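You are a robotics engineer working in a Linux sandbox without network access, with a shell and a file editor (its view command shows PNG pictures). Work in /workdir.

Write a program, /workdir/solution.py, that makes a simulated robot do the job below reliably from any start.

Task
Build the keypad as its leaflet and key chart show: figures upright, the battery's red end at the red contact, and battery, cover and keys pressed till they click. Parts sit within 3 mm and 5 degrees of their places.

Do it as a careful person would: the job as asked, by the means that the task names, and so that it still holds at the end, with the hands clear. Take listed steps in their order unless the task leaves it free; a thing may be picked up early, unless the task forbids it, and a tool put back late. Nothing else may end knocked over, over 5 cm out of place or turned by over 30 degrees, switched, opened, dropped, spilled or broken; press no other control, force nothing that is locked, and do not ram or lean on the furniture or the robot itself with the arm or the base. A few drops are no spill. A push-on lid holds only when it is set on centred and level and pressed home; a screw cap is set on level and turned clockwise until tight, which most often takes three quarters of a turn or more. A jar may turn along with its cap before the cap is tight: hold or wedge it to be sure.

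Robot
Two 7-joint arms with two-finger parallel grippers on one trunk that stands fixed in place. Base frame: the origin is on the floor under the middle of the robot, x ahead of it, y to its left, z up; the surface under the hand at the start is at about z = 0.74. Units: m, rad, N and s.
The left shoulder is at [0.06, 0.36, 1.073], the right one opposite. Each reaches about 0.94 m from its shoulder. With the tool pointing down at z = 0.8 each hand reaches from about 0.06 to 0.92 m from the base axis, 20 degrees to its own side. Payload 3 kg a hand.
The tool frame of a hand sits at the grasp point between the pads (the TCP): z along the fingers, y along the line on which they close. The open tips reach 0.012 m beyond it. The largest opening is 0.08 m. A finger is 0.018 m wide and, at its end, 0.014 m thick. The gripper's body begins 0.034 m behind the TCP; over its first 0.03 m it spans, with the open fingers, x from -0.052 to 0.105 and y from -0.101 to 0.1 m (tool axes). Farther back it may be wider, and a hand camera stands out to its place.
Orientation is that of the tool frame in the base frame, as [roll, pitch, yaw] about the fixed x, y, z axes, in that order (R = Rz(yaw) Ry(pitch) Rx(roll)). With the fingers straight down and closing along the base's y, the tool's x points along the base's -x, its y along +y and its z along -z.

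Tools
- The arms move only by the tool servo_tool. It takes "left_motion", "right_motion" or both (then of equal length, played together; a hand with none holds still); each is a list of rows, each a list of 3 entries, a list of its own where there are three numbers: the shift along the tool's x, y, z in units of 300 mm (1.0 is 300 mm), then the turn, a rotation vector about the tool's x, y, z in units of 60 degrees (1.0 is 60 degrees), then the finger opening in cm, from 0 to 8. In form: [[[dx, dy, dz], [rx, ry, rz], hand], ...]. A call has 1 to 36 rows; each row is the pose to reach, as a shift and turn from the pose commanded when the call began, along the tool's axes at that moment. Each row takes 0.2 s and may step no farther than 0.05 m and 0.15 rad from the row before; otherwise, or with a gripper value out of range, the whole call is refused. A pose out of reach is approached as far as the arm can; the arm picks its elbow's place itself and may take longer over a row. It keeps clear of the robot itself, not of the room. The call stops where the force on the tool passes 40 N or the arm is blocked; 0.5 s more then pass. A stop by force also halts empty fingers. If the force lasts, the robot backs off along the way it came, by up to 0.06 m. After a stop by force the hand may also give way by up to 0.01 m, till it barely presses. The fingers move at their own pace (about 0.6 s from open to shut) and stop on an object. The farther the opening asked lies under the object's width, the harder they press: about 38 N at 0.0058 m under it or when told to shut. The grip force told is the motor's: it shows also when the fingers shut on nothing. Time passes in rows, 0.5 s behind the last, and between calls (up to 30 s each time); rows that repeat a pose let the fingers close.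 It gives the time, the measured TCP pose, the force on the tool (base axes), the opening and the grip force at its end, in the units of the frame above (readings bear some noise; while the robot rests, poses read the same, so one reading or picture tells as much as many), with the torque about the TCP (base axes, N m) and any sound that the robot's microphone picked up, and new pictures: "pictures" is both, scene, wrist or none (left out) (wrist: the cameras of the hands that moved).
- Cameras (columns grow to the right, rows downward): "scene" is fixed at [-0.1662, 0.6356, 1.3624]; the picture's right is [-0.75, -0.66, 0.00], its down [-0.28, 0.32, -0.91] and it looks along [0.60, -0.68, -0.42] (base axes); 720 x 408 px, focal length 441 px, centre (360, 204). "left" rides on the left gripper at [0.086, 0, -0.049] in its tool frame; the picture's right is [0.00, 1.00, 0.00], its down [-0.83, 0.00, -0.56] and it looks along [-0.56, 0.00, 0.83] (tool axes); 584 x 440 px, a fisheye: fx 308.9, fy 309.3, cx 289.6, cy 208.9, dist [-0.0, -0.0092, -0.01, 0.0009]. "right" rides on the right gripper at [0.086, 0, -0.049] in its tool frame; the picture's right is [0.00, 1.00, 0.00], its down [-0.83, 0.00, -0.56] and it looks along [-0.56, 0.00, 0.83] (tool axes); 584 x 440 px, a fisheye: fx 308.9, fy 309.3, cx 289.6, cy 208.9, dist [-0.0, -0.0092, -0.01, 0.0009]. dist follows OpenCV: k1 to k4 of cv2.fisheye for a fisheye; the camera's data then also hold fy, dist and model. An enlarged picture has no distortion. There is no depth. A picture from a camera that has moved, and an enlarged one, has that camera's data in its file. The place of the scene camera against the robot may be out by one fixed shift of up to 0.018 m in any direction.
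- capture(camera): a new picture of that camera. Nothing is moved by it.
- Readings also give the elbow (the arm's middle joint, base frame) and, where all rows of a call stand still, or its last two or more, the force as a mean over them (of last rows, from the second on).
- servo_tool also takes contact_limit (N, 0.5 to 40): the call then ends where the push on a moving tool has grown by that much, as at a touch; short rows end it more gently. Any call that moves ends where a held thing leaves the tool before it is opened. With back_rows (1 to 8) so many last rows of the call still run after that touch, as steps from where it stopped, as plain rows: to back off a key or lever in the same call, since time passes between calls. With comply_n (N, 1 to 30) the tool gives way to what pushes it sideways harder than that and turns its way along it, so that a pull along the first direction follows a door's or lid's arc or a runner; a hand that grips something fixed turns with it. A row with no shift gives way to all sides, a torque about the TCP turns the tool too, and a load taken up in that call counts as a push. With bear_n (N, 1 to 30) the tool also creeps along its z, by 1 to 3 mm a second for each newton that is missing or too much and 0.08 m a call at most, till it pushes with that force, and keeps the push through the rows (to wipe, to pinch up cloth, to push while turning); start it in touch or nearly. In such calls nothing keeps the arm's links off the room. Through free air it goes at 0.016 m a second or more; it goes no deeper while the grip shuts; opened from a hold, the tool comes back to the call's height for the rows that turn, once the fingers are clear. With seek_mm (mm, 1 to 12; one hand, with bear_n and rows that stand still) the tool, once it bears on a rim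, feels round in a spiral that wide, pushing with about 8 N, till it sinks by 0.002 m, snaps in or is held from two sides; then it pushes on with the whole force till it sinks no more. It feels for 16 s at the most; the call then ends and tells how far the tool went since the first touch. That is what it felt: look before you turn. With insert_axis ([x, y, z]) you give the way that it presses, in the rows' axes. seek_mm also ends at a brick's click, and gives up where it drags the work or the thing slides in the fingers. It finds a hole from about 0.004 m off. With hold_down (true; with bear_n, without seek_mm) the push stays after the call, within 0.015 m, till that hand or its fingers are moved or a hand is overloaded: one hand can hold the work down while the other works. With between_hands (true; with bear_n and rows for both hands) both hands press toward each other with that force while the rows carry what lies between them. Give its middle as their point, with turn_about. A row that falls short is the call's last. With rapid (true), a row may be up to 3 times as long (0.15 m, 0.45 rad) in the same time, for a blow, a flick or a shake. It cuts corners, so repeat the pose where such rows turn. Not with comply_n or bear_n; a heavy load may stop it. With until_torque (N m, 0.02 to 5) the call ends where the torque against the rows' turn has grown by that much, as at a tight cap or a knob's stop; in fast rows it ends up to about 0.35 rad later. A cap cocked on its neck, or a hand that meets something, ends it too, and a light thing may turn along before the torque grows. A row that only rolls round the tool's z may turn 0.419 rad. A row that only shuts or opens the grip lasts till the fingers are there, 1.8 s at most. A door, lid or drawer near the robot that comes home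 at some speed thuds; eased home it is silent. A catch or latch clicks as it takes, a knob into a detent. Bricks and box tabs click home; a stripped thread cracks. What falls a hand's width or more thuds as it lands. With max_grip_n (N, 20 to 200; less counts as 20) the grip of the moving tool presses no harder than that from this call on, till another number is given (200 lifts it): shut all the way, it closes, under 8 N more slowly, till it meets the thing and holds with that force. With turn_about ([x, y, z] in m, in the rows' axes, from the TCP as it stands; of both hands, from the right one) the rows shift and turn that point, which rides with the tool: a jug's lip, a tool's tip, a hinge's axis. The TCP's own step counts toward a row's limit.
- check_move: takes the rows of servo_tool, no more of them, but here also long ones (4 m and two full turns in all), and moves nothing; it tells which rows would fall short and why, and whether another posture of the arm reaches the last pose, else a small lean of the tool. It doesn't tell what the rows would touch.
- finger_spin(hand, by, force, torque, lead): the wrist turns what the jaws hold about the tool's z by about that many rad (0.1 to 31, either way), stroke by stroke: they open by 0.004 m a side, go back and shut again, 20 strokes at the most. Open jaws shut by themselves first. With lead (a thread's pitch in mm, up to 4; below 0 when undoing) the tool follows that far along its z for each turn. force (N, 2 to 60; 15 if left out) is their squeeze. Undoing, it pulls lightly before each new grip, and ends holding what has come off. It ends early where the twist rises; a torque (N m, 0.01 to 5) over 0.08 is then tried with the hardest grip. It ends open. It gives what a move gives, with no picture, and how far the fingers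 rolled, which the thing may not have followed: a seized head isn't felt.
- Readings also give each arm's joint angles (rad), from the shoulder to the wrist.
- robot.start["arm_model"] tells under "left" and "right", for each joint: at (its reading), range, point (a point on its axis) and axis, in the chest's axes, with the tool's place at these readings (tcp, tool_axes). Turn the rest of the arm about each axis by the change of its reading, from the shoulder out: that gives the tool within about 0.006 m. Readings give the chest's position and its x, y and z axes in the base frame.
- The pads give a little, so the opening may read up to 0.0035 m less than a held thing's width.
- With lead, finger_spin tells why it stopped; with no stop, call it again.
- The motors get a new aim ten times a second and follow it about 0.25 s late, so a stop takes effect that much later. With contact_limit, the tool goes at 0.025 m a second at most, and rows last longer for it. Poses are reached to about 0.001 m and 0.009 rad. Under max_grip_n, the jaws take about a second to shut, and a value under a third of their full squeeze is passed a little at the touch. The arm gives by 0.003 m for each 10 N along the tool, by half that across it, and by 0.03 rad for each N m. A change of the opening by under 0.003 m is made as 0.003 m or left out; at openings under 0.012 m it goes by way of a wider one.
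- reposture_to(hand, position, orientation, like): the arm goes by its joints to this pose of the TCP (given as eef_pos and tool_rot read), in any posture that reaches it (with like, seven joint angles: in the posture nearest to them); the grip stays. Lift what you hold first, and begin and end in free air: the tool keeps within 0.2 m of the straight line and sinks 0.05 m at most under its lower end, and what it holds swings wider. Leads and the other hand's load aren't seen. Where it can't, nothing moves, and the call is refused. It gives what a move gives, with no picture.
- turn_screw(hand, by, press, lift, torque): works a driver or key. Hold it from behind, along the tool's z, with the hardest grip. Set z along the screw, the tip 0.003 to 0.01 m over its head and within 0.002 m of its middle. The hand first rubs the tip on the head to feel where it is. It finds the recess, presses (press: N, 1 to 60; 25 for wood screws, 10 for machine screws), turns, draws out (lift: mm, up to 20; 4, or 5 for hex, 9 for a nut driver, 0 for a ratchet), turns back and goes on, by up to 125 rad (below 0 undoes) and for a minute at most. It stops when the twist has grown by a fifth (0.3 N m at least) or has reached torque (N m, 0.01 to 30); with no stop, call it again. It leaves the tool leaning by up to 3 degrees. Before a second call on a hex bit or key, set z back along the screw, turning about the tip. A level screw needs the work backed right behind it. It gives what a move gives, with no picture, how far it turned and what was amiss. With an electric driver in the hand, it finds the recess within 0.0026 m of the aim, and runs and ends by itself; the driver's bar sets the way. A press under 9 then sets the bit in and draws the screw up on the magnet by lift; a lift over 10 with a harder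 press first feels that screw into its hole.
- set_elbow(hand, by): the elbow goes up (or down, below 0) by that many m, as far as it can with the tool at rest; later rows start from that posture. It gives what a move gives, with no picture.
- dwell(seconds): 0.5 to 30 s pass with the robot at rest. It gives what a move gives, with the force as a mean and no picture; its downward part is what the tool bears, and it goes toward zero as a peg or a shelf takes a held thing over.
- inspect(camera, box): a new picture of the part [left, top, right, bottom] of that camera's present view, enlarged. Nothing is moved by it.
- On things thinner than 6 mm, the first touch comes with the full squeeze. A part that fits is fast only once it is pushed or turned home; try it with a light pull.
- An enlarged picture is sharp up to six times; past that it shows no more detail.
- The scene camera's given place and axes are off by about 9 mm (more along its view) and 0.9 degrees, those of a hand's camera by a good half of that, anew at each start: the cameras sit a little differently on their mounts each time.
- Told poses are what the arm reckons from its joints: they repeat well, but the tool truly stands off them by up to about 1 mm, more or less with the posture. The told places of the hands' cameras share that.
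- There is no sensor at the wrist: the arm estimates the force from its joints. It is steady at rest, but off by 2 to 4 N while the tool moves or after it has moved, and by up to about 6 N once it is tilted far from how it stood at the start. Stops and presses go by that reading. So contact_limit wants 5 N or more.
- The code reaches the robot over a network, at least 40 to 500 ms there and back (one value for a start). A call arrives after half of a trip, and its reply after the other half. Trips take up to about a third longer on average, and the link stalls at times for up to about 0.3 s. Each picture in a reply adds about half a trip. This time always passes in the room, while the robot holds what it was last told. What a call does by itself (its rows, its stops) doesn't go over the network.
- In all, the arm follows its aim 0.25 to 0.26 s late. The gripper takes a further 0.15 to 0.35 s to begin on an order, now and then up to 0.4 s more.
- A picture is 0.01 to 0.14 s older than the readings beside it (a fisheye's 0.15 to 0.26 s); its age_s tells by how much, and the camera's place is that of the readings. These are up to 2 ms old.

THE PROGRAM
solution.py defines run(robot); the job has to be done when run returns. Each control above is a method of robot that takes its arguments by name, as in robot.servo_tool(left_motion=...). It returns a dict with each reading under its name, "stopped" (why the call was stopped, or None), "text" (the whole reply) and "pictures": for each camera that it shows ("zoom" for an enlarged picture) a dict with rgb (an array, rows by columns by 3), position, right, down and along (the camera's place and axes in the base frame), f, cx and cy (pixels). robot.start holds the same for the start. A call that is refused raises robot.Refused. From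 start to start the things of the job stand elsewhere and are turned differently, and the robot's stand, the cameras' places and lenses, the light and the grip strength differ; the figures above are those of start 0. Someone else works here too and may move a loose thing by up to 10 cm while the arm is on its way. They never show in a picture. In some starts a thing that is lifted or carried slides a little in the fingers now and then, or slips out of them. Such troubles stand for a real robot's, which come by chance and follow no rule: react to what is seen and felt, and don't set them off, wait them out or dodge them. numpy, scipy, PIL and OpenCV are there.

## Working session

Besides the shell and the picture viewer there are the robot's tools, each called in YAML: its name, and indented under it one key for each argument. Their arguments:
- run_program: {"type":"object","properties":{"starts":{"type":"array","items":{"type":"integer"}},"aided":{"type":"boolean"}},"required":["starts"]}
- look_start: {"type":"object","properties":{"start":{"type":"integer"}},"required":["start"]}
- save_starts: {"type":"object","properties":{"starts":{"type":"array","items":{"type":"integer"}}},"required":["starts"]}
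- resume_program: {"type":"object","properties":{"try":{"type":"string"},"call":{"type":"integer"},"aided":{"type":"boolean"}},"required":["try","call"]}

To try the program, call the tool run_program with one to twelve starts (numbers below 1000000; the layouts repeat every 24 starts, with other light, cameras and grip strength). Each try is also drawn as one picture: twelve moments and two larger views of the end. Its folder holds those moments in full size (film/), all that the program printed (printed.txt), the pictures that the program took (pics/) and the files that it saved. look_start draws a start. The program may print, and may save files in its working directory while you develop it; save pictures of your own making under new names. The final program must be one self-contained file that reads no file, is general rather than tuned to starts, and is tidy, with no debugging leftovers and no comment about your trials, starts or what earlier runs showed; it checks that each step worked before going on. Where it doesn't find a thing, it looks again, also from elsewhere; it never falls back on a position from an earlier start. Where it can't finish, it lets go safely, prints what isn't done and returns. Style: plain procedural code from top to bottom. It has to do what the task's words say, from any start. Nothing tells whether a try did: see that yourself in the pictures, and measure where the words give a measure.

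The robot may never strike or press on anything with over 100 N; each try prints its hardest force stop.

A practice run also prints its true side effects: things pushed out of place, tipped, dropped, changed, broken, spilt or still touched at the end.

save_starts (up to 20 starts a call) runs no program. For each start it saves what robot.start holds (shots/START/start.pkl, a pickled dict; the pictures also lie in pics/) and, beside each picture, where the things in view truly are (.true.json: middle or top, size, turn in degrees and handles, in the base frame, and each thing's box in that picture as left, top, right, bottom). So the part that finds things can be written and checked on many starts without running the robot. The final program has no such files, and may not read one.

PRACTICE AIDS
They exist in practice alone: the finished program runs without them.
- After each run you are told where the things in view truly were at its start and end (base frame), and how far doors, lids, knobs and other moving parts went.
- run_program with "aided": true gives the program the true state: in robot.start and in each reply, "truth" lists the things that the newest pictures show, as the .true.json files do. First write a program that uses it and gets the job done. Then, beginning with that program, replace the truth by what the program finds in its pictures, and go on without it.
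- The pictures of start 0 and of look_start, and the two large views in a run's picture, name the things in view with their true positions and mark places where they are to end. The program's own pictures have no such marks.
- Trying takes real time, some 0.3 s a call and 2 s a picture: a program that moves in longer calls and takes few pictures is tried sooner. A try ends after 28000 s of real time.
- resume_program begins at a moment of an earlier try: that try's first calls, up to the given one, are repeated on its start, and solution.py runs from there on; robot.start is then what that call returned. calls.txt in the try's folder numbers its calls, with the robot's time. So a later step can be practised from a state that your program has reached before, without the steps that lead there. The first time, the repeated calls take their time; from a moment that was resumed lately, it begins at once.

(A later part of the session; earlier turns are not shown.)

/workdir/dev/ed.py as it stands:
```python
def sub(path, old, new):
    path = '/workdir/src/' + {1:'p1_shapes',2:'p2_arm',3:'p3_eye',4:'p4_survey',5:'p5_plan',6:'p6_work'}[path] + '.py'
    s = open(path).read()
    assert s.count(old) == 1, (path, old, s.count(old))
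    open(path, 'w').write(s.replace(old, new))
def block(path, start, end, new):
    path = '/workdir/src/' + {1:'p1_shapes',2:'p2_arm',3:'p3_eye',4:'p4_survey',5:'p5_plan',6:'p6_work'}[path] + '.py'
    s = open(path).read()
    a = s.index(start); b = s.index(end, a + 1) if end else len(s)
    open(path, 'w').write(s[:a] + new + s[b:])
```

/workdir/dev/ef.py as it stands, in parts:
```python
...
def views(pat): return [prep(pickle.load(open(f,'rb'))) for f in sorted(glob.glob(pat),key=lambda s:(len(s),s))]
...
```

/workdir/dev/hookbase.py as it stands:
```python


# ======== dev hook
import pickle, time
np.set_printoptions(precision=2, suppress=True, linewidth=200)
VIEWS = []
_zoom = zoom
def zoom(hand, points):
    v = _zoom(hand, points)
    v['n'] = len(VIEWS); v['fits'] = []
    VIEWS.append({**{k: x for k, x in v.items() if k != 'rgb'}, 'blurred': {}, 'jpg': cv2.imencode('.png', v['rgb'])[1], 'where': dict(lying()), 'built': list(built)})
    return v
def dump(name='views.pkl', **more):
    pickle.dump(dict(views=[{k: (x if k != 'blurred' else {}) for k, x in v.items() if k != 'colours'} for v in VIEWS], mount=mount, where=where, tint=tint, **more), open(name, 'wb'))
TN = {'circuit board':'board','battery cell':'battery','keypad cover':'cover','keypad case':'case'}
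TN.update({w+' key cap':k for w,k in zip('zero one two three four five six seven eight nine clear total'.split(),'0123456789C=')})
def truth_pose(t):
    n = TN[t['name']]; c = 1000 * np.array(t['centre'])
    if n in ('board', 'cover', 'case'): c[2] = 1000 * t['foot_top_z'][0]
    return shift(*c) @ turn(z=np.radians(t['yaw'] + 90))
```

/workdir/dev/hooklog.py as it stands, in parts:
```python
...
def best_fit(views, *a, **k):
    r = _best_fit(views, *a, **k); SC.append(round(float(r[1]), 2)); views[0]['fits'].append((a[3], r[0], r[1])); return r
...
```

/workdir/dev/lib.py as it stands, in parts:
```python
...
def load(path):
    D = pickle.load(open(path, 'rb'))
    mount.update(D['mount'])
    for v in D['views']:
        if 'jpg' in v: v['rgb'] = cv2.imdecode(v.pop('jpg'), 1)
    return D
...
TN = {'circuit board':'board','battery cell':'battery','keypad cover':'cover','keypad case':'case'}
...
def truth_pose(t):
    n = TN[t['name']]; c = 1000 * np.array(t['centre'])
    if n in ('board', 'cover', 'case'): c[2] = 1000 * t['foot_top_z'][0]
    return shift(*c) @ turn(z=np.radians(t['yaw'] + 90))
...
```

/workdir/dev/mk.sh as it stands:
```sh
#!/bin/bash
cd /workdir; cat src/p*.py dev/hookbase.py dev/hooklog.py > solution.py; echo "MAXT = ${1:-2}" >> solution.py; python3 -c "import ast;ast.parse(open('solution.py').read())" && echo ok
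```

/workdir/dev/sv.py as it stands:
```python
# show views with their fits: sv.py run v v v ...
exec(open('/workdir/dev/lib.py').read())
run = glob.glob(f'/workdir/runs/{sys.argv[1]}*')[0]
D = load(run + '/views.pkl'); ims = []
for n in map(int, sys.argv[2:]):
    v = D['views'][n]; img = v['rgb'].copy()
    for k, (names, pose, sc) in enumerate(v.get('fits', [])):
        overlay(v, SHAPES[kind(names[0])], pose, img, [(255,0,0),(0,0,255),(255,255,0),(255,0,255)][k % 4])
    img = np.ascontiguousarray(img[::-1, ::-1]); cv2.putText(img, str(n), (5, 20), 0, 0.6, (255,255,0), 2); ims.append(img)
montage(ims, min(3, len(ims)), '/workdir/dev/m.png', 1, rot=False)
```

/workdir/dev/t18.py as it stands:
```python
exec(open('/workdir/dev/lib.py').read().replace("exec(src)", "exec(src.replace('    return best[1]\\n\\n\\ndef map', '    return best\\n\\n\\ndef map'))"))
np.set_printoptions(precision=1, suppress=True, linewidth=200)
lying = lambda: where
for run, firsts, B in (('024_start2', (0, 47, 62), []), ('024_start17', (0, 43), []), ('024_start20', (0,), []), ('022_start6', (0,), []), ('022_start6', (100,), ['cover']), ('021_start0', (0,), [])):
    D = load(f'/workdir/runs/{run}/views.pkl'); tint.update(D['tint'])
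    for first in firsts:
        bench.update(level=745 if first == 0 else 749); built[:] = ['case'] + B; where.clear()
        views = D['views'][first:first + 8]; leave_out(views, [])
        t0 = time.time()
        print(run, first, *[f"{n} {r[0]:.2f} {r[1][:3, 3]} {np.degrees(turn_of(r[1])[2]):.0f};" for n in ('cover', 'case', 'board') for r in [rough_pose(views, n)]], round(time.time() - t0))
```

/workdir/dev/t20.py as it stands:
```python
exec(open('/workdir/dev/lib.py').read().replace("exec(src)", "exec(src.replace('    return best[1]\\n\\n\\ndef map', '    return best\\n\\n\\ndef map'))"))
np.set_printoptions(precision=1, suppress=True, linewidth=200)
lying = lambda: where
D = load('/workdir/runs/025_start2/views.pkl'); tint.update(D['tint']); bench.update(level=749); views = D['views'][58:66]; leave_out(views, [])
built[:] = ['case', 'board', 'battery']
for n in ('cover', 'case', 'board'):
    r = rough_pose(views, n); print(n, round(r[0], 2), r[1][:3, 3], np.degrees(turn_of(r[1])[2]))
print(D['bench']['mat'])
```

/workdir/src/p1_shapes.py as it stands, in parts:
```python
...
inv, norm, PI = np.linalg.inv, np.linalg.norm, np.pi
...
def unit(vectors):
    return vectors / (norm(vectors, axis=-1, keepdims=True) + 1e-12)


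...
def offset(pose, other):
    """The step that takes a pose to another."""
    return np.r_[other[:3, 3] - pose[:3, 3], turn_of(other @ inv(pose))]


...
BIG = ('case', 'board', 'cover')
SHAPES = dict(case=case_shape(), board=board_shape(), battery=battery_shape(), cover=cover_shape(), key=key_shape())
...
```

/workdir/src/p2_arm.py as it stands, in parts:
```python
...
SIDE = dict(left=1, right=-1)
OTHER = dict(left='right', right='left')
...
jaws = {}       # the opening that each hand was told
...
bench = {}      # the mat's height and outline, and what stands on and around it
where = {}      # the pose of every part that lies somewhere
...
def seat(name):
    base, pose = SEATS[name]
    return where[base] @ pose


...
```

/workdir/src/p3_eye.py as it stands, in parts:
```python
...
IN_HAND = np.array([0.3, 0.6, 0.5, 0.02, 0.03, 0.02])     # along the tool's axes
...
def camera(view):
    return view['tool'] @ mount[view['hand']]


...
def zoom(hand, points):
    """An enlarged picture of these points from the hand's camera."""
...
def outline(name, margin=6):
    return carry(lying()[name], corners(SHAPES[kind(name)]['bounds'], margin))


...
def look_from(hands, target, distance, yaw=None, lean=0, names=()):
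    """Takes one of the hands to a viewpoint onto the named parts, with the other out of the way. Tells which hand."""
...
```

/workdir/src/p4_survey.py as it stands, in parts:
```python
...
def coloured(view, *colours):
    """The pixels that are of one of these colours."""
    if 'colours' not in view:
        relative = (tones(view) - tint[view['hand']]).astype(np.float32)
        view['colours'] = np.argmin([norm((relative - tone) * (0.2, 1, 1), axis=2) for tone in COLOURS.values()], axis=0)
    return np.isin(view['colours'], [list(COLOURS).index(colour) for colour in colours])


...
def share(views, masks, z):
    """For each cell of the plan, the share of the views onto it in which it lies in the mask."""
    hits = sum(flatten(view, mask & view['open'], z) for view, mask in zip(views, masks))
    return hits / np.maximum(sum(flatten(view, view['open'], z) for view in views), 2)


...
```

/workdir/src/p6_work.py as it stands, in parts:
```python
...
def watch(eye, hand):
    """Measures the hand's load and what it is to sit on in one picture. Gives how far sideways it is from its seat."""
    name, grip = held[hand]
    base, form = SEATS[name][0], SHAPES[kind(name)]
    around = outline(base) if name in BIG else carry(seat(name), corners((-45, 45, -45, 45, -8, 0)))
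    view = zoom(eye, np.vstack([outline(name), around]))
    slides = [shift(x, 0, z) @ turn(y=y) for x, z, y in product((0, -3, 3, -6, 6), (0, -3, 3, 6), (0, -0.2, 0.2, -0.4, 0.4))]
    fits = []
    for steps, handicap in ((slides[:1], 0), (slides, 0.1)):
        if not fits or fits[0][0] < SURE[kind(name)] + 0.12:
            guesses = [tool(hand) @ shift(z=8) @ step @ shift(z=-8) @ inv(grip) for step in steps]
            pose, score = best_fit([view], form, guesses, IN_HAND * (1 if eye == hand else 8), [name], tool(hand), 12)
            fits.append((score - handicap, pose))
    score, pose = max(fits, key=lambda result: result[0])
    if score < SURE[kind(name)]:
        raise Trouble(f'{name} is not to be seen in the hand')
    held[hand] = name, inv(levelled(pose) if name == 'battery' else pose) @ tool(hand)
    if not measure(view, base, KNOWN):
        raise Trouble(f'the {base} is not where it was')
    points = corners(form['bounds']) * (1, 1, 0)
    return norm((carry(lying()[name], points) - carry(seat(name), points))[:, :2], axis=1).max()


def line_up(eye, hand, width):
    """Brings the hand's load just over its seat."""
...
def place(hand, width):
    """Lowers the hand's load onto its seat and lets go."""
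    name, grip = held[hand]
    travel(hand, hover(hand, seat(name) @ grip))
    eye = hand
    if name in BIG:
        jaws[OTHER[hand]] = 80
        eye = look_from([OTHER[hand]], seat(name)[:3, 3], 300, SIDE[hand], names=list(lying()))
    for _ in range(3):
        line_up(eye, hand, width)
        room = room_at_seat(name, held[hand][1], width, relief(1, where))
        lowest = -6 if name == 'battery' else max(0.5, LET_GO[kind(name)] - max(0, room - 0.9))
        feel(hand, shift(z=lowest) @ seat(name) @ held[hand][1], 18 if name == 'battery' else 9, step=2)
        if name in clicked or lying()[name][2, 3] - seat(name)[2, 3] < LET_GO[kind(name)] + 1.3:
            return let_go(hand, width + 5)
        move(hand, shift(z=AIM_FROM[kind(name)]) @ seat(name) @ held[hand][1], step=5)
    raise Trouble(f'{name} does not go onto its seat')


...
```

View /workdir/dev/m.png

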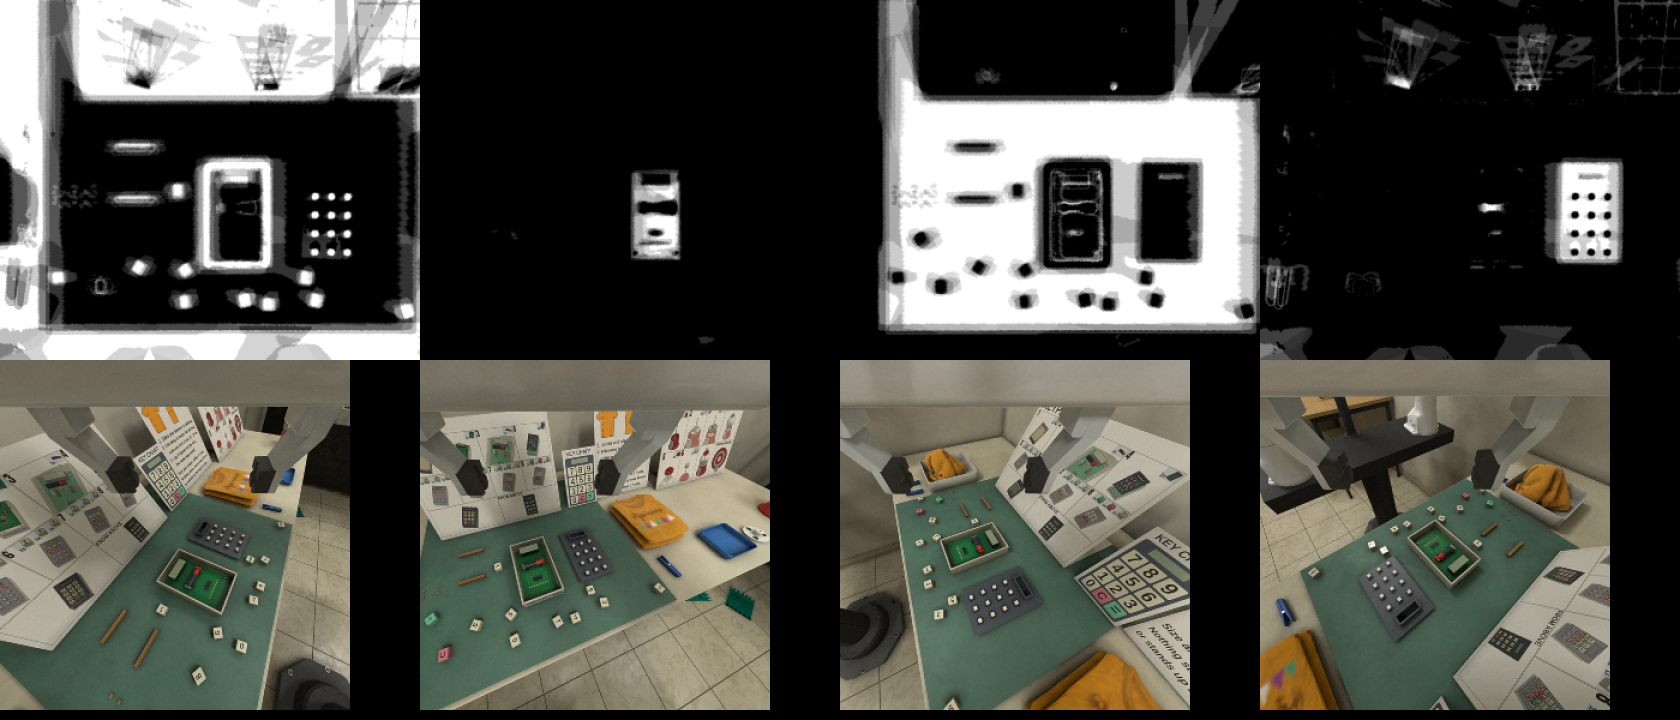

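```bash
cd /workdir; cat > /tmp/e.py <<'EOF'
exec(open('dev/ed.py').read())
block(4, "    weights, rests, face = dict(case=", "    around, best =", """    light = ('cream', 'white', 'pink', 'mint')
    colours, rests, face = dict(case=(light + ('board', 'red', 'tan') * ('board' in built), [0], 20), board=(['board'], [6], 2),
                                cover=(['slate'], [0, 30], 9))[name]
    if name == 'cover' and name in built:
        colours, rests = light + ('slate',), [30]
""")
block(4, "        plan = sum(weight * share(", "        plan = cv2.resize(plan", """        plan = share(views, [coloured(view, *colours) for view in views], bench['level'] + rest + face)
""")
EOF
python3 /tmp/e.py; python3 dev/t20.py; sed -i "s/built\[:\] = \['case'\] + B/built[:] = ['case'] + B + ['board'] * (first > 0)/" dev/t18.py; python3 dev/t18.py
```

```text
cover 0.84 [ 749. -301.  749.] 0.0
case 0.58 [ 741. -145.  749.] 0.0
board 0.51 [ 741. -145.  755.] 0.0
(array([[   0. ,   -1. ,    0. ,  839. ],
       [   1. ,    0. ,    0. , -145. ],
       [   0. ,    0. ,    1. ,  749.2],
       [   0. ,    0. ,    0. ,    1. ]]), array([[-319.,  319., -297.,  297.,   -1.,    0.]]))
024_start2 0 cover 0.86 [ 829. -333.  745.] -45; case 0.71 [ 741. -141.  745.] 0; board 0.77 [817.  27. 751.] 0; 2
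024_start2 47 cover 0.87 [ 829. -329.  749.] -45; case 0.72 [ 741. -145.  749.] 0; board 0.61 [657.  27. 755.] -90; 2
024_start2 62 cover 0.87 [ 829. -329.  749.] -45; case 0.67 [ 745. -141.  749.] 0; board 0.47 [ 593. -125.  755.] -90; 2
024_start17 0 cover 0.86 [ 817. -117.  745.] 0; case 0.71 [741.  51. 745.] 0; board 0.78 [817. 227. 751.] 0; 2
024_start17 43 cover 0.88 [ 813. -117.  749.] 0; case 0.72 [741.  59. 749.] 0; board 0.62 [ 637. -157.  755.] 0; 2
024_start20 0 cover 0.88 [ 793. -361.  745.] -90; case 0.70 [ 741. -141.  745.] 0; board 0.74 [817.  27. 751.] 0; 2
022_start6 0 cover 0.86 [865. -33. 745.] 70; case 0.70 [789. 151. 745.] 0; board 0.78 [865. 327. 751.] 0; 2
022_start6 100 cover 0.78 [789. 155. 779.] 0; case 0.33 [789. 499. 749.] 0; board 0.13 [ 529. -461.  755.] 40; 2
021_start0 0 cover 0.86 [ 817. -117.  745.] 0; case 0.70 [741.  51. 745.] 0; board 0.80 [817. 227. 751.] 0; 2
```

```bash
cd /workdir; cat > dev/t21.py <<'EOF'
exec(open('/workdir/dev/lib.py').read())
np.set_printoptions(precision=1, suppress=True, linewidth=200)
lying = lambda: where
F = SHAPES['cover']; E = F['edges']
plate = (abs(E[:, 0]) > 80) | (abs(E[:, 1]) > 45); window = ~plate & (E[:, 0] > 40); stems = ~plate & ~window
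for run, cy in (('025_start2', -145), ('025_start4', 5), ('025_start20', -145), ('024_start17', None)):
    D = load(f'/workdir/runs/{run}/views.pkl')
    for v in D['views']:
        if 'truth' not in v or TN[v['truth']['name']] != 'cover': continue
        where.clear(); where.update(v['where'])
        T = truth_pose(v['truth']); c = [f[1] for f in v['fits'] if f[0][0] == 'case'][-1]
        ce = c[:3, 3] - (740, cy or 65, 749)
        G = v['holder_tool'] @ inv(v['grip0'])
        out = [f"ray {unit(G[:3,3]-camera(v)[:3,3]).round(2)} grip0 {offset(T, G)[:3] - ce}"]
        for nm, sel in (('stems', stems), ('z>9', E[:, 2] > 9), ('tops', stems & (E[:, 2] > 17.5)), ('notfoot', E[:, 8] + E[:, 11] > -0.5)):
            p, sc = best_fit([v], dict(F, edges=E[sel]), [G], IN_HAND * 8, ['cover'], v['holder_tool'], 12)
            out.append(f'{nm} {sc:.2f} {(offset(T, p)[:3] - ce)[:2]}')
        print(v['n'], *out)
EOF
python3 dev/t21.py; python3 dev/sv.py 025_start2 52 54
```

```text
51 ray [ 0.  -0.8 -0.6] grip0 [ 0.  -1.   0.5] stems 0.59 [-0.4 -1.5] z>9 0.57 [-0.  -1.4] tops 0.83 [-0.6 -0.7] notfoot 0.61 [-0.5 -0.2]
52 ray [ 0.  -0.8 -0.6] grip0 [0.1 0.1 1.8] stems 0.66 [-0.6 -0.6] z>9 0.58 [-0.5 -0.3] tops 0.76 [-0.7  0.1] notfoot 0.63 [-0.7  1.3]
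53 ray [ 0.  -0.8 -0.7] grip0 [0.3 0.3 1.6] stems 0.51 [ 0.7 -1.2] z>9 0.50 [-0.2 -0.1] tops 0.78 [-0.2 -0.5] notfoot 0.61 [-0.2  0.8]
54 ray [ 0.  -0.8 -0.6] grip0 [0.3 0.  1.5] stems 0.60 [-0.2 -0. ] z>9 0.55 [ 0.1 -0.1] tops 0.89 [-0.3 -0.1] notfoot 0.63 [-0.3  1.3]
55 ray [ 0.  -0.8 -0.6] grip0 [0.5 0.1 1.6] stems 0.62 [ 0.2 -0.4] z>9 0.56 [ 0.1 -0.6] tops 0.91 [ 0.2 -0.6] notfoot 0.59 [0.1 1.1]
56 ray [ 0.  -0.8 -0.6] grip0 [-0.8  0.   1.1] stems 0.69 [-0.5 -0.4] z>9 0.59 [-0.5  0.2] tops 0.79 [-0.7  0.2] notfoot 0.66 [-0.8  1.3]
57 ray [ 0.  -0.8 -0.6] grip0 [-0.2 -0.4  0.6] stems 0.61 [-0.5 -1.2] z>9 0.53 [-0.4 -0.9] tops 0.78 [-0.6 -0.6] notfoot 0.59 [-0.5 -0.1]
47 ray [ 0.4 -0.7 -0.6] grip0 [ 1.3 -1.7  0.7] stems 0.84 [ 0.5 -1.3] z>9 0.84 [ 0.5 -1.3] tops 0.99 [ 0.1 -0.6] notfoot 0.83 [ 0.5 -1.4]
48 ray [ 0.4 -0.6 -0.7] grip0 [ 1.1 -0.8  1.2] stems 0.81 [ 0.1 -0.5] z>9 0.81 [ 0.1 -0.5] tops 0.99 [-0.4  0.4] notfoot 0.80 [ 0.1 -0.5]
49 ray [ 0.4 -0.6 -0.7] grip0 [ 0.9 -1.2  2.5] stems 0.81 [-0.1 -0.4] z>9 0.81 [-0.1 -0.4] tops 0.99 [-0.4  0. ] notfoot 0.77 [-0.1 -0.5]
55 ray [ 0.4 -0.7 -0.6] grip0 [ 0.8 -1.   0.2] stems 0.83 [ 0.3 -0.7] z>9 0.84 [ 0.3 -0.7] tops 0.99 [ 0.1 -0.4] notfoot 0.85 [ 0.3 -0.7]
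56 ray [ 0.4 -0.7 -0.6] grip0 [-2.7 -1.3  0. ] stems 0.83 [-3.1 -1.2] z>9 0.83 [-3.1 -1.2] tops 0.99 [-3.4 -0.7] notfoot 0.82 [-3.1 -1.2]
57 ray [ 0.4 -0.7 -0.6] grip0 [ 0.6 -1.3 -0.3] stems 0.83 [ 0.4 -1.2] z>9 0.83 [ 0.4 -1.2] tops 0.99 [ 0.  -0.7] notfoot 0.83 [ 0.3 -1.2]
58 ray [ 0.4 -0.7 -0.6] grip0 [ 1.1 -1.2 -0.1] stems 0.80 [ 0.3 -1.2] z>9 0.80 [ 0.3 -1.2] tops 0.99 [ 0.2 -0.9] notfoot 0.80 [ 0.3 -1.2]
65 ray [ 0.4 -0.7 -0.6] grip0 [-0.5  1.6 -1.2] stems 0.90 [-1.   0.2] z>9 0.90 [-1.   0.2] tops 0.98 [-1.2  0.6] notfoot 0.91 [-1.   0.2]
66 ray [ 0.4 -0.6 -0.7] grip0 [-0.3  2.1 -0.9] stems 0.88 [-0.6  0.2] z>9 0.88 [-0.6  0.2] tops 0.99 [-1.  1.] notfoot 0.89 [-0.7  0.2]
```

View /workdir/dev/m.png

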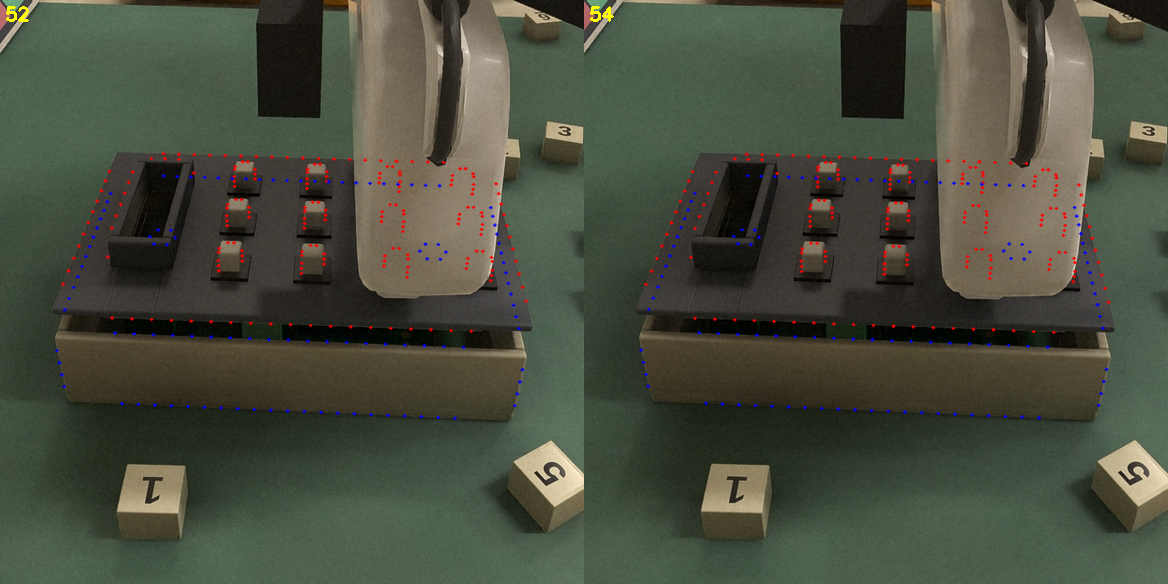

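```bash
cd /workdir; cat > /tmp/e.py <<'EOF'
exec(open('dev/ed.py').read())
sub(6, """    view = zoom(eye, np.vstack([outline(name), around]))
""", """    view = zoom(eye, np.vstack([outline(name), around]))
    if name == 'cover':     # its dark rim does not stand out from the open case, but the tops of its stems do
        form = dict(form, edges=form['edges'][(form['edges'][:, 2] > 17.5) & (form['edges'][:, 0] < 40)])
""")
sub(6, """    eye = hand
    if name in BIG:
        jaws[OTHER[hand]] = 80
        eye = look_from([OTHER[hand]], seat(name)[:3, 3], 300, SIDE[hand], names=list(lying()))
    for _ in range(3):
        line_up(eye, hand, width)
""", """    eye = OTHER[hand] if name in BIG else hand
    for yaw in (1, 1.9, 0.3):
        if name in BIG:
            jaws[eye] = 80
            look_from([eye], seat(name)[:3, 3], 300, yaw * SIDE[hand], names=list(lying()))
        line_up(eye, hand, width)
""")
EOF
python3 /tmp/e.py; dev/mk.sh 4
```

```text
ok
```

run_program:
  starts: [2,1,15]
  aided: true

```text
start 2: the program ran to its end; ended at 889 s after 536 calls; force stops 0; side effects: none; picture: runs/026_start2/film.png
truly, at the start (base frame, m): circuit board middle [0.816, 0.025, 0.77], turned -90.0 degrees; battery cell middle [0.59, 0.005, 0.756], turned 139.0 degrees; keypad cover middle [0.829, -0.33, 0.76], turned -134.0 degrees; seven key cap middle [0.597, -0.159, 0.756], turned -169.0 degrees; eight key cap middle [0.895, -0.131, 0.756], turned 54.0 degrees; nine key cap middle [0.635, -0.263, 0.756], turned 174.0 degrees; four key cap middle [0.59, -0.2, 0.756], turned -91.0 degrees; five key cap middle [0.648, -0.061, 0.756], turned -57.0 degrees; six key cap middle [0.579, -0.433, 0.756], turned 16.0 degrees; one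 key cap middle [0.783, -0.048, 0.756], turned 1.0 degrees; two key cap middle [0.636, 0.152, 0.756], turned -85.0 degrees; three key cap middle [0.597, -0.28, 0.756], turned 166.0 degrees; zero key cap middle [0.595, -0.06, 0.756], turned -172.0 degrees; clear key cap middle [0.854, -0.051, 0.756], turned -8.0 degrees; total key cap middle [0.807, 0.165, 0.756], turned -16.0 degrees; peg middle [0.62, 0.22, 0.746], turned -6.0 degrees
truly, at the end (base frame, m): circuit board middle [0.742, -0.144, 0.771], turned -90.0 degrees; battery cell middle [0.753, -0.144, 0.77], turned -90.0 degrees; keypad cover middle [0.74, -0.145, 0.79], turned -90.0 degrees; seven key cap middle [0.764, -0.118, 0.798], turned -90.0 degrees; eight key cap middle [0.764, -0.145, 0.798], turned -90.0 degrees; nine key cap middle [0.764, -0.172, 0.798], turned -90.0 degrees; four key cap middle [0.733, -0.118, 0.798], turned -90.0 degrees; five key cap middle [0.733, -0.145, 0.798], turned -91.0 degrees; six key cap middle [0.733, -0.172, 0.798], turned -90.0 degrees; one key cap middle [0.702, -0.118, 0.798], turned -90.0 degrees; two key cap middle [0.702, -0.145, 0.798], turned -90.0 degrees; three key cap middle [0.702, -0.172, 0.798], turned -90.0 degrees; zero key cap middle [0.671, -0.118, 0.798], turned -90.0 degrees; clear key cap middle [0.671, -0.145, 0.798], turned -90.0 degrees; total key cap middle [0.671, -0.172, 0.798], turned -90.0 degrees; peg middle [0.62, -0.52, 0.746], turned 5.0 degrees
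The keypad is built.
built 16 real 754 views 104 {'dwell': (3, 2), 'servo': (424, 601), 'inspe': (104, 101), 'set_e': (5, 6)} swivel 62 cpu 45

start 1: the program ran to its end; ended at 605 s after 272 calls; force stops 0; side effects: none; picture: runs/026_start1/film.png
truly, at the start (base frame, m): circuit board middle [0.866, 0.325, 0.77], turned -90.0 degrees; battery cell middle [0.767, 0.449, 0.756], turned -76.0 degrees; keypad cover middle [0.868, -0.058, 0.76], turned -179.0 degrees; seven key cap middle [0.723, 0.271, 0.756], turned -19.0 degrees; eight key cap middle [0.622, 0.151, 0.756], turned 57.0 degrees; nine key cap middle [0.665, 0.221, 0.756], turned 6.0 degrees; four key cap middle [0.631, -0.107, 0.756], turned -102.0 degrees; five key cap middle [0.673, 0.263, 0.756], turned 75.0 degrees; six key cap middle [0.787, 0.066, 0.756], turned -58.0 degrees; one key cap middle [0.663, 0.156, 0.756], turned -104.0 degrees; two key cap middle [0.623, 0.284, 0.756], turned -117.0 degrees; three key cap middle [0.921, 0.207, 0.756], turned -83.0 degrees; zero key cap middle [0.681, 0.069, 0.756], turned 177.0 degrees; clear key cap middle [0.616, 0.373, 0.756], turned 74.0 degrees; total key cap middle [0.635, 0.497, 0.75], turned -47.0 degrees; peg middle [0.67, -0.22, 0.746], turned 5.0 degrees
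truly, at the end (base frame, m): circuit board middle [0.791, 0.155, 0.771], turned -90.0 degrees; battery cell middle [0.802, 0.155, 0.77], turned -90.0 degrees; keypad cover middle [0.764, -0.061, 0.76], turned -120.0 degrees; seven key cap middle [0.723, 0.271, 0.756], turned -19.0 degrees; eight key cap middle [0.622, 0.151, 0.756], turned 57.0 degrees; nine key cap middle [0.665, 0.221, 0.756], turned 6.0 degrees; four key cap middle [0.631, -0.107, 0.756], turned -102.0 degrees; five key cap middle [0.673, 0.263, 0.756], turned 75.0 degrees; six key cap middle [0.787, 0.066, 0.756], turned -58.0 degrees; one key cap middle [0.663, 0.156, 0.756], turned -104.0 degrees; two key cap middle [0.623, 0.284, 0.756], turned -117.0 degrees; three key cap middle [0.66, -0.001, 0.756], turned -119.0 degrees; zero key cap middle [0.681, 0.069, 0.756], turned 177.0 degrees; clear key cap middle [0.616, 0.373, 0.756], turned 74.0 degrees; total key cap middle [0.635, 0.497, 0.75], turned -47.0 degrees; blue scrap tray middle [0.68, -0.46, 0.751], turned -90.0 degrees
stopped by hook
[ 158    336s]  !! no place to look from sc [] v47
[ 197    428s]  !! board slipped out of the left hand sc [] v59
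[ 222    490s]   !! the case is not to be seen sc [0.19, 0.19] v69
[ 248    550s]   !! the case is not to be seen sc [0.19, 0.18] v79
[ 272    604s]   !! the case is not to be seen sc [0.19, 0.19] v89
built 1 real 472 views 90 {'dwell': (5, 5), 'servo': (173, 315), 'inspe': (90, 93), 'set_e': (4, 4)} swivel 65 cpu 56

start 15: the program ran to its end; ended at 1080 s after 457 calls; force stops 0; side effects: none; picture: runs/026_start15/film.png
truly, at the start (base frame, m): circuit board middle [0.816, 0.325, 0.77], turned -90.0 degrees; battery cell middle [0.697, 0.267, 0.756], turned -4.0 degrees; keypad cover middle [0.815, -0.015, 0.76], turned -90.0 degrees; seven key cap middle [0.589, 0.293, 0.756], turned -31.0 degrees; eight key cap middle [0.788, 0.063, 0.756], turned -132.0 degrees; nine key cap middle [0.715, 0.229, 0.756], turned 6.0 degrees; four key cap middle [0.58, 0.032, 0.756], turned -31.0 degrees; five key cap middle [0.58, 0.482, 0.753], turned 38.0 degrees; six key cap middle [0.657, -0.026, 0.756], turned -20.0 degrees; one key cap middle [0.698, 0.049, 0.756], turned 125.0 degrees; two key cap middle [0.875, 0.443, 0.756], turned 9.0 degrees; three key cap middle [0.607, -0.042, 0.756], turned -36.0 degrees; zero key cap middle [0.876, 0.143, 0.756], turned -162.0 degrees; clear key cap middle [0.744, 0.432, 0.756], turned 19.0 degrees; total key cap middle [0.585, 0.195, 0.756], turned 121.0 degrees; peg middle [0.62, 0.52, 0.746], turned -6.0 degrees
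truly, at the end (base frame, m): circuit board middle [0.741, 0.154, 0.771], turned -90.0 degrees; battery cell middle [0.752, 0.154, 0.77], turned -90.0 degrees; keypad cover middle [0.811, -0.015, 0.76], turned -90.0 degrees; seven key cap middle [0.589, 0.293, 0.756], turned -31.0 degrees; eight key cap middle [0.788, 0.063, 0.756], turned -132.0 degrees; nine key cap middle [0.715, 0.229, 0.756], turned 6.0 degrees; four key cap middle [0.58, 0.032, 0.756], turned -31.0 degrees; five key cap middle [0.658, -0.095, 0.756], turned 1.0 degrees; six key cap middle [0.657, -0.026, 0.756], turned -20.0 degrees; one key cap middle [0.698, 0.049, 0.756], turned 125.0 degrees; two key cap middle [0.637, 0.05, 0.756], turned 63.0 degrees; three key cap middle [0.607, -0.042, 0.756], turned -36.0 degrees; zero key cap middle [0.588, 0.098, 0.756], turned -1.0 degrees; clear key cap middle [0.744, 0.432, 0.756], turned 19.0 degrees; total key cap middle [0.585, 0.195, 0.756], turned 121.0 degrees; keypad case middle [0.74, 0.155, 0.767], turned -90.0 degrees
stopped by hook
[ 133    264s]  !! no way to grip 5 sc [] v43
[ 202    441s]  !! no way to grip 5 sc [] v72
[ 267    612s]  !! no way to grip 5 sc [] v99
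[ 337    804s]  !! no way to grip 5 sc [] v129
[ 457   1080s]  !! cover slipped out of the left hand sc [] v161
built 3 real 934 views 162 {'dwell': (5, 11), 'servo': (281, 561), 'inspe': (162, 153), 'set_e': (9, 7)} swivel 39 cpu 204
```

```bash
cd /workdir; cut -c1-230 runs/026_start1/log.txt | sed -n '18,90p'
```

```text
[  79    179s]  = examine_key ([616.  370.  755.8]) (C, <[616.3 371.6 756.7] [ -1.   0. 164.]>) sc [0.99, 0.99] v33 err [ 0.3 -1.4  0.7] [-0.2 -0.5  0.5] tilt 0
[  87    198s]  = examine_key ([636.  496.  755.8]) (=, <[635.5 495.7 750. ] [-89.  13. -12.]>) sc [0.5, 0.58, 0.85, 0.79] v36 err [ 0.5 -1.3  0. ] [-90.6 -21.5 -45.8] tilt 90
[  87    198s] pick (board, {hand: left, grip: <[55.   0.  29.1] [  0. 155.  -0.]>, width: 53.80, opening: 60.80, cost: 1.50})
[  90    208s]  = look_again (left, board) None <[866.1 323.5 758.8] [-0. -0.  0.]>sc [0.7] v37err [ 0.1 -1.5 -0.2] [-0.  -0.2  0. ] tilt 0
[  94    215s] place (left, 53.80)
[  97    223s]  = watch (right, left) 1.30 [ 1.26  0.07 54.19 -0.33  0.08 -0.05]sc [0.65, 0.77, 0.77] v38err [-0.3  0.5 -0.9] [-0.2  0.2 -0. ] tilt 0
[ 101    228s]  = watch (right, left) 0.49 [-0.38 -0.04 13.71  0.37  0.   -0.1 ]sc [0.69, 0.86] v39err [ 0.2  0.  -1.3] [ 0.3  0.2 -0.1] tilt 0
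[ 107    240s] = look_at_seat (board, left) None [-0.21 -0.44 -0.78 -0.04 -0.07  0.03]sc [0.94, 0.78] v40err [-0.1 -0.8 -0.2] [-0.1 -0.1 -0. ] tilt 0
[ 107    240s] pick (battery, {hand: left, grip: <[ 0.  -1.4 10. ] [-118. -118.  -18.]>, width: 14.00, opening: 24.00, cost: 0.60})
[ 109    245s]  = look_again (left, battery) None <[767.2 447.8 756.6] [-1. -0. 14.]>sc [0.89] v41err [ 0.2 -1.2  0.6] [-0.6 -0.2  0.1] tilt 0
[ 117    258s] place (left, 14.00)
[ 119    262s]  = watch (left, left) 0.56 [ 0.46 -0.21 50.79  0.53 -0.07  0.11]sc [0.96, 0.65, 0.65] v42err [ 0.3 -1.3  0.9] [0.3 0.  0. ] tilt 0
[ 124    268s]  = watch (left, left) 0.67 [-0.16 -0.64 13.72 -0.35 -0.01 -0.05]sc [0.85, 0.71] v43err [-0.5 -0.4  0. ] [-0.6  0.  -0. ] tilt 1
[ 128    271s]  = watch (left, left) 0.58 [-0.12 -0.52 13.84 -0.21 -0.01 -0.18]sc [0.88, 0.69, 0.7] v44err [-0.4 -1.1  0.2] [-0.4  0.  -0.1] tilt 0
[ 129    274s]    * servo_tool  ['heard: snap'] {'left': ([802.5, 151.3, 781.3], 12.8)}
[ 132    279s] = look_at_seat (battery, left) None clicked
[ 132    279s] set_aside (3)
[ 132    279s]  pick (3, {hand: left, grip: <[-2.  -0.  10.6] [ -0. 151.   0.]>, width: 25.92, opening: 33.92, cost: 1.91})
[ 134    286s]   = look_again (left, 3) None <[920.8 205.3 756.7] [ 0. -1.  7.]>sc [0.94] v45err [-0.2 -1.7  0.7] [ 0.2 -0.6  0.5] tilt 0
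[ 141    298s]  put_down (left, <[650.2   3.  768.3] [ 39. 147. -10.]>, 33.92)
[ 143    305s]     * servo_tool 9 (left hand): the force on the tool changed by as much as w [] {'left': ([650.2, 3.2, 769.1], 19.4)}
[ 147    311s]   = examine_key ([652.3   2.3 756.7]) (3, <[659.3  -1.8 756.9] [ -0.  -0. -29.]>) sc [1.0, 1.0] v46 err [-0.7 -0.8  0.9] [-0.3 -0.2  0.1] tilt 0
[ 147    311s] pick (cover, {hand: left, grip: <[-53.5  -3.   27.2] [-102. -102.  -40.]>, width: 39.20, opening: 46.20, cost: 2.84})
[ 150    322s]  = look_again (left, cover) None <[867.3 -59.7 749.2] [ -0.   0. -89.]>sc [0.72] v47err [-0.7 -1.7  0.2] [0.  0.3 0.3] tilt 0
[ 154    328s]    ~ servo_tool left swivel 60 [ 0.41  1.46  0.06  0.65 -0.83  0.47 -2.08] [863.  -7. 777.] dt 3
[ 155    329s]    ~ servo_tool left swivel 64 [ 0.41  1.46  0.07  0.64 -0.82  0.48 -2.09] [863.  -6. 776.] dt 1
[ 156    331s]    ~ servo_tool left swivel 65 [ 0.41  1.46  0.07  0.64 -0.82  0.48 -2.09] [863.  -6. 776.] dt 1
[ 157    332s] place (left, 39.20)
[ 158    336s]  !! no place to look from sc [] v47
Looking again: no place to look from.
[ 159    338s] put_down (left, <[715.7 -38.  778.3] [-130.  -75.  -51.]>, 46.30)
[ 163    347s] take_stock (cover)
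[ 184    399s]  = locate_big (cover) None <[763.6 -60.8 748.2] [ -0.  -0. -30.]>sc [0.88] v56err [-0.4  0.2 -0.8] [-0.3 -0.1  0.3] tilt 0
[ 187    408s]  = locate_big (case) None <[789.8 153.4 749.9] [ -0.   0. 180.]>sc [0.95] v57err [-0.2 -1.6  0.9] [ -0.1   0.  179.9] tilt 0
[ 189    410s]  = locate_big (board) None <[791.9 153.1 760.1] [-0. -0. -0.]>sc [0.72] v58err [-0.1 -0.9  0.1] [-0.1 -0.1 -0.1] tilt 0
[ 189    410s] pick (board, {hand: left, grip: <[55.5  0.  28.5] [-178.   -0.  -26.]>, width: 53.80, opening: 60.80, cost: 0.65})
[ 192    420s]  = look_again (left, board) None <[791.2 153.  760.2] [-0.  1. -0.]>sc [0.62, 0.63] v59err [-0.8 -1.   0.2] [-0.2  0.6 -0. ] tilt 0
[ 196    427s]    * servo_tool 5 (left hand): the held thing left the tool; the commanded pose is now the measured one [] {'left': ([846.4, 153.5, 833.4], 22.6)}
[ 197    428s]  !! board slipped out of the left hand sc [] v59
Looking again: board slipped out of the left hand.
[ 198    430s] take_stock (cover)
[ 220    486s]  = locate_big (cover) None <[763.4 -60.7 748.3] [ -0.  -0. -30.]>sc [0.89] v68err [-0.6  0.3 -0.7] [-0.1 -0.1  0.5] tilt 0
[ 222    490s]   !! the case is not to be seen sc [0.19, 0.19] v69
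Looking again: the case is not to be seen.
[ 223    493s] take_stock (cover)
[ 246    546s]  = locate_big (cover) None <[763.5 -60.9 748.4] [ -0.  -0. -30.]>sc [0.87] v78err [-0.5  0.1 -0.6] [-0.2 -0.1  0.3] tilt 0
[ 248    550s]   !! the case is not to be seen sc [0.19, 0.18] v79
Looking again: the case is not to be seen.
[ 249    552s] take_stock (cover)
[ 270    601s]  = locate_big (cover) None <[763.6 -60.9 748.2] [ -0.  -0. -30.]>sc [0.87] v88err [-0.4  0.1 -0.8] [-0.2 -0.2  0.4] tilt 0
[ 272    604s]   !! the case is not to be seen sc [0.19, 0.19] v89
Looking again: the case is not to be seen.
```

```bash
cd /workdir; cut -c1-230 runs/026_start15/log.txt | grep -v "examine_key\|locate_big" | sed -n '1,110p'
```

```text
[   1      2s] take_stock (board)
[  20     45s]  calibrate (left, board)
[  32     79s]  calibrate (right, cover)
[  57    137s]  = examine_battery ([712.  266.  756.7]) <[696.  266.6 755.4] [-0. -0. 86.]> sc [0.83] v22 err [-1.  -0.4 -0.6] [-0.  -0.5  0.1] tilt 0
[  87    188s] pick (board, {hand: left, grip: <[55.5  0.  24.5] [ -0. 163.  -0.]>, width: 53.80, opening: 63.80, cost: 0.30})
[  89    197s]  = look_again (left, board) None <[815.2 324.4 758.2] [-0. -0. -0.]>sc [0.72] v37err [-0.8 -0.6 -0.8] [-0.1 -0.  -0. ] tilt 0
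[  96    207s] place (left, 53.80)
[  99    214s]  = watch (right, left) 1.30 [ 1.05  0.59 54.22 -0.3   0.06  0.07]sc [0.74, 0.82] v38err [-0.4 -0.4 -0.2] [-0.2  0.1  0. ] tilt 0
[ 106    222s]  = watch (right, left) 0.46 [ 0.26 -0.35 13.8   0.43 -0.38 -0.01]sc [0.75, 0.88] v39err [-0.3 -0.4  0.5] [ 0.4 -0.3 -0. ] tilt 0
[ 112    233s] = look_at_seat (board, left) None [-0.42 -0.48 -0.84 -0.06 -0.08 -0.01]sc [0.94, 0.74] v40err [-1.3 -0.8 -1. ] [-0.1  0.  -0. ] tilt 0
[ 112    233s] pick (battery, {hand: left, grip: <[ 0.  -0.1  7.9] [-127. -127.   -1.]>, width: 14.00, opening: 21.00, cost: 0.60})
[ 114    236s]  = look_again (left, battery) None <[695.8 266.4 755.4] [-0. -0. 86.]>sc [0.84] v41err [-1.2 -0.6 -0.6] [-0.  -0.3  0.2] tilt 0
[ 123    249s] place (left, 14.00)
[ 125    253s]  = watch (left, left) 0.37 [-0.27  0.19 51.55  0.21 -0.23 -0.07]sc [0.71, 0.67, 0.67] v42err [-0.7  0.4 -0.2] [ 0.  -0.   0.7] tilt 2
[ 129    257s]  = watch (left, left) 0.06 [-0.03 -0.04 14.18  0.11 -0.25  0.04]sc [0.84, 0.73] v43err [-0.3  0.2 -0.5] [0. 0. 0.] tilt 2
[ 130    260s]    * servo_tool  ['heard: snap'] {'left': ([751.2, 154.9, 777.1], 12.7)}
[ 133    264s] = look_at_seat (battery, left) None clicked
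[ 133    264s] set_aside (5)
[ 133    264s]  !! no way to grip 5 sc [] v43
Looking again: no way to grip 5.
[ 134    266s] take_stock (5)
[ 202    441s] set_aside (5)
[ 202    441s]  !! no way to grip 5 sc [] v72
Looking again: no way to grip 5.
[ 203    447s] take_stock (5)
[ 267    612s] set_aside (5)
[ 267    612s]  !! no way to grip 5 sc [] v99
Looking again: no way to grip 5.
[ 268    626s] take_stock (5)
[ 337    804s] set_aside (5)
[ 337    804s]  !! no way to grip 5 sc [] v129
Looking again: no way to grip 5.
[ 338    809s] take_stock (5)
[ 395    949s] set_aside (5)
[ 395    949s]  pick (5, {hand: left, grip: <[-0.   2.2 18.7] [-122. -122.  -11.]>, width: 26.12, opening: 31.12, cost: 9.15})
[ 398    969s]   = look_again (left, 5) None <[579.2 481.2 752.3] [-15.  38. 128.]>sc [0.94] v155err [-0.8 -0.8 -0.7] [-32.2   2.4   4.6] tilt 31
[ 405    980s]  put_down (left, <[650.1 -94.  775.7] [  -0. -169.    0.]>, 31.12)
[ 412    995s] set_aside (2)
[ 412    995s]  pick (2, {hand: left, grip: <[-2.3  0.  10.6] [-173.    0.  -48.]>, width: 26.67, opening: 34.67, cost: 1.63})
[ 415   1005s]   = look_again (left, 2) None <[874.2 442.5 755.3] [ 0. -1. 99.]>sc [0.94] v157err [-0.8 -0.5 -0.7] [ 0.7 -0.3  0.2] tilt 0
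[ 421   1014s]  put_down (left, <[637.2  47.9 767.4] [ -76. -131.  -21.]>, 34.67)
[ 427   1028s] set_aside (0)
[ 427   1028s]  pick (0, {hand: left, grip: <[-0.  -1.7 16.9] [-114. -114.  -25.]>, width: 18.00, opening: 28.00, cost: 2.23})
[ 429   1034s]   = look_again (left, 0) None <[875.2 142.6 755.9] [  0.  -0. -72.]>sc [0.99] v159err [-0.8 -0.4 -0.1] [ 0.1 -0.1  0.4] tilt 0
[ 438   1046s]  put_down (left, <[590.   98.  773.8] [   0. -154.    0.]>, 28.00)
[ 445   1061s] pick (cover, {hand: left, grip: <[-8.2 -0.  26.5] [ -0. 163.   0.]>, width: 62.20, opening: 69.20, cost: 1.34})
[ 447   1064s]  = look_again (left, cover) None <[813.9 -15.2 748.7] [-0. -0.  0.]>sc [0.76] v161err [-1.1 -0.2 -0.3] [-0.1 -0.   0. ] tilt 0
[ 456   1077s]    * servo_tool 6 (left hand): the held thing left the tool; the commanded pose is now the measured one [] {'left': ([805.7, -14.8, 838.9], 19.5)}
[ 456   1077s] place (left, 62.20)
[ 457   1080s]  !! cover slipped out of the left hand sc [] v161
Looking again: cover slipped out of the left hand.
```

```bash
cd /workdir; cut -c1-200 runs/026_start15/log.txt | grep "examine_key" | sed -n '9,26p'; python3 dev/sv.py 026_start15 33 34 35 36 155 156
```

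```text
[  75    165s]  = examine_key ([872.  440.  757.1]) (2, <[874.2 441.9 755.8] [-0. -0. 99.]>) sc [0.99, 0.99] v31 err [-0.8 -1.1 -0.2] [-0.  -0.4  0.1] tilt 0
[  77    167s]  = examine_key ([742.  430.  757.1]) (C, <[742.9 431.1 756. ] [ -0.  -0. 109.]>) sc [0.99, 0.99] v32 err [-1.1 -0.9 -0. ] [-0.  -0.3 -0.1] tilt 0
[  79    171s]  = examine_key ([588.  194.  757.1]) (=, <[584.  194.5 755.8] [   0.    0. -149.]>) sc [0.99, 0.99] v33 err [-1.  -0.5 -0.2] [ 0.4 -0.2  0.2] tilt 0
[  87    188s]  = examine_key ([574.  484.  757.1]) (5, <[578.9 481.6 752.7] [-14.  37. 129.]>) sc [0.26, 0.36, 0.71, 0.78] v36 err [-1.1 -0.4 -0.3] [-31.3   2.7   5. ] tilt 31
[ 167    339s]  = examine_key ([860.  296.  755.7]) (None, None) sc [0.3, 0.3, 0.5, 0.31] v57 
[ 173    356s]  = examine_key ([770.  352.  755.7]) (None, None) sc [0.33, 0.42, 0.5, 0.27] v60 
[ 181    379s]  = examine_key ([768.  296.  755.7]) (None, None) sc [0.27, 0.34, 0.47, 0.26] v63 
[ 189    402s]  = examine_key ([770.  314.  755.7]) (None, None) sc [0.14, 0.18, 0.49, 0.23] v66 
[ 195    420s]  = examine_key ([860.  354.  755.7]) (None, None) sc [0.24, 0.22, 0.41, 0.25] v69 
[ 202    441s]  = examine_key ([580.  484.  755.7]) (5, <[579.  481.7 752.6] [-14.  36. 129.]>) sc [0.33, 0.84, 0.91, 0.77] v72 err [-1.  -0.3 -0.4] [-31.    2.5   4.7] tilt 31
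[ 239    530s]  = examine_key ([770.  296.  755.7]) (None, None) sc [0.29, 0.31, 0.48, 0.23] v86 
[ 245    546s]  = examine_key ([770.  354.  755.7]) (None, None) sc [0.32, 0.35, 0.45, 0.31] v89 
[ 252    568s]  = examine_key ([860.  354.  755.7]) (None, None) sc [0.26, 0.38, 0.49, 0.3] v92 
[ 259    589s]  = examine_key ([860.  296.  755.7]) (None, None) sc [0.26, 0.37, 0.47, 0.28] v95 
[ 261    595s]  = examine_key ([770.  328.  755.7]) (None, None) sc [0.22, 0.23, 0.33] v96 
[ 267    612s]  = examine_key ([576.  484.  755.7]) (5, <[578.8 481.8 752.9] [-13.  37. 129.]>) sc [0.43, 0.73, 0.76, 0.8] v99 err [-1.2 -0.2 -0.1] [-30.9   3.2   5. ] tilt 31
[ 302    702s]  = examine_key ([770.  298.  755.7]) (None, None) sc [0.28, 0.32, 0.51, 0.23] v113 
[ 308    718s]  = examine_key ([770.  354.  755.7]) (None, None) sc [0.33, 0.4, 0.5, 0.29] v116 
```

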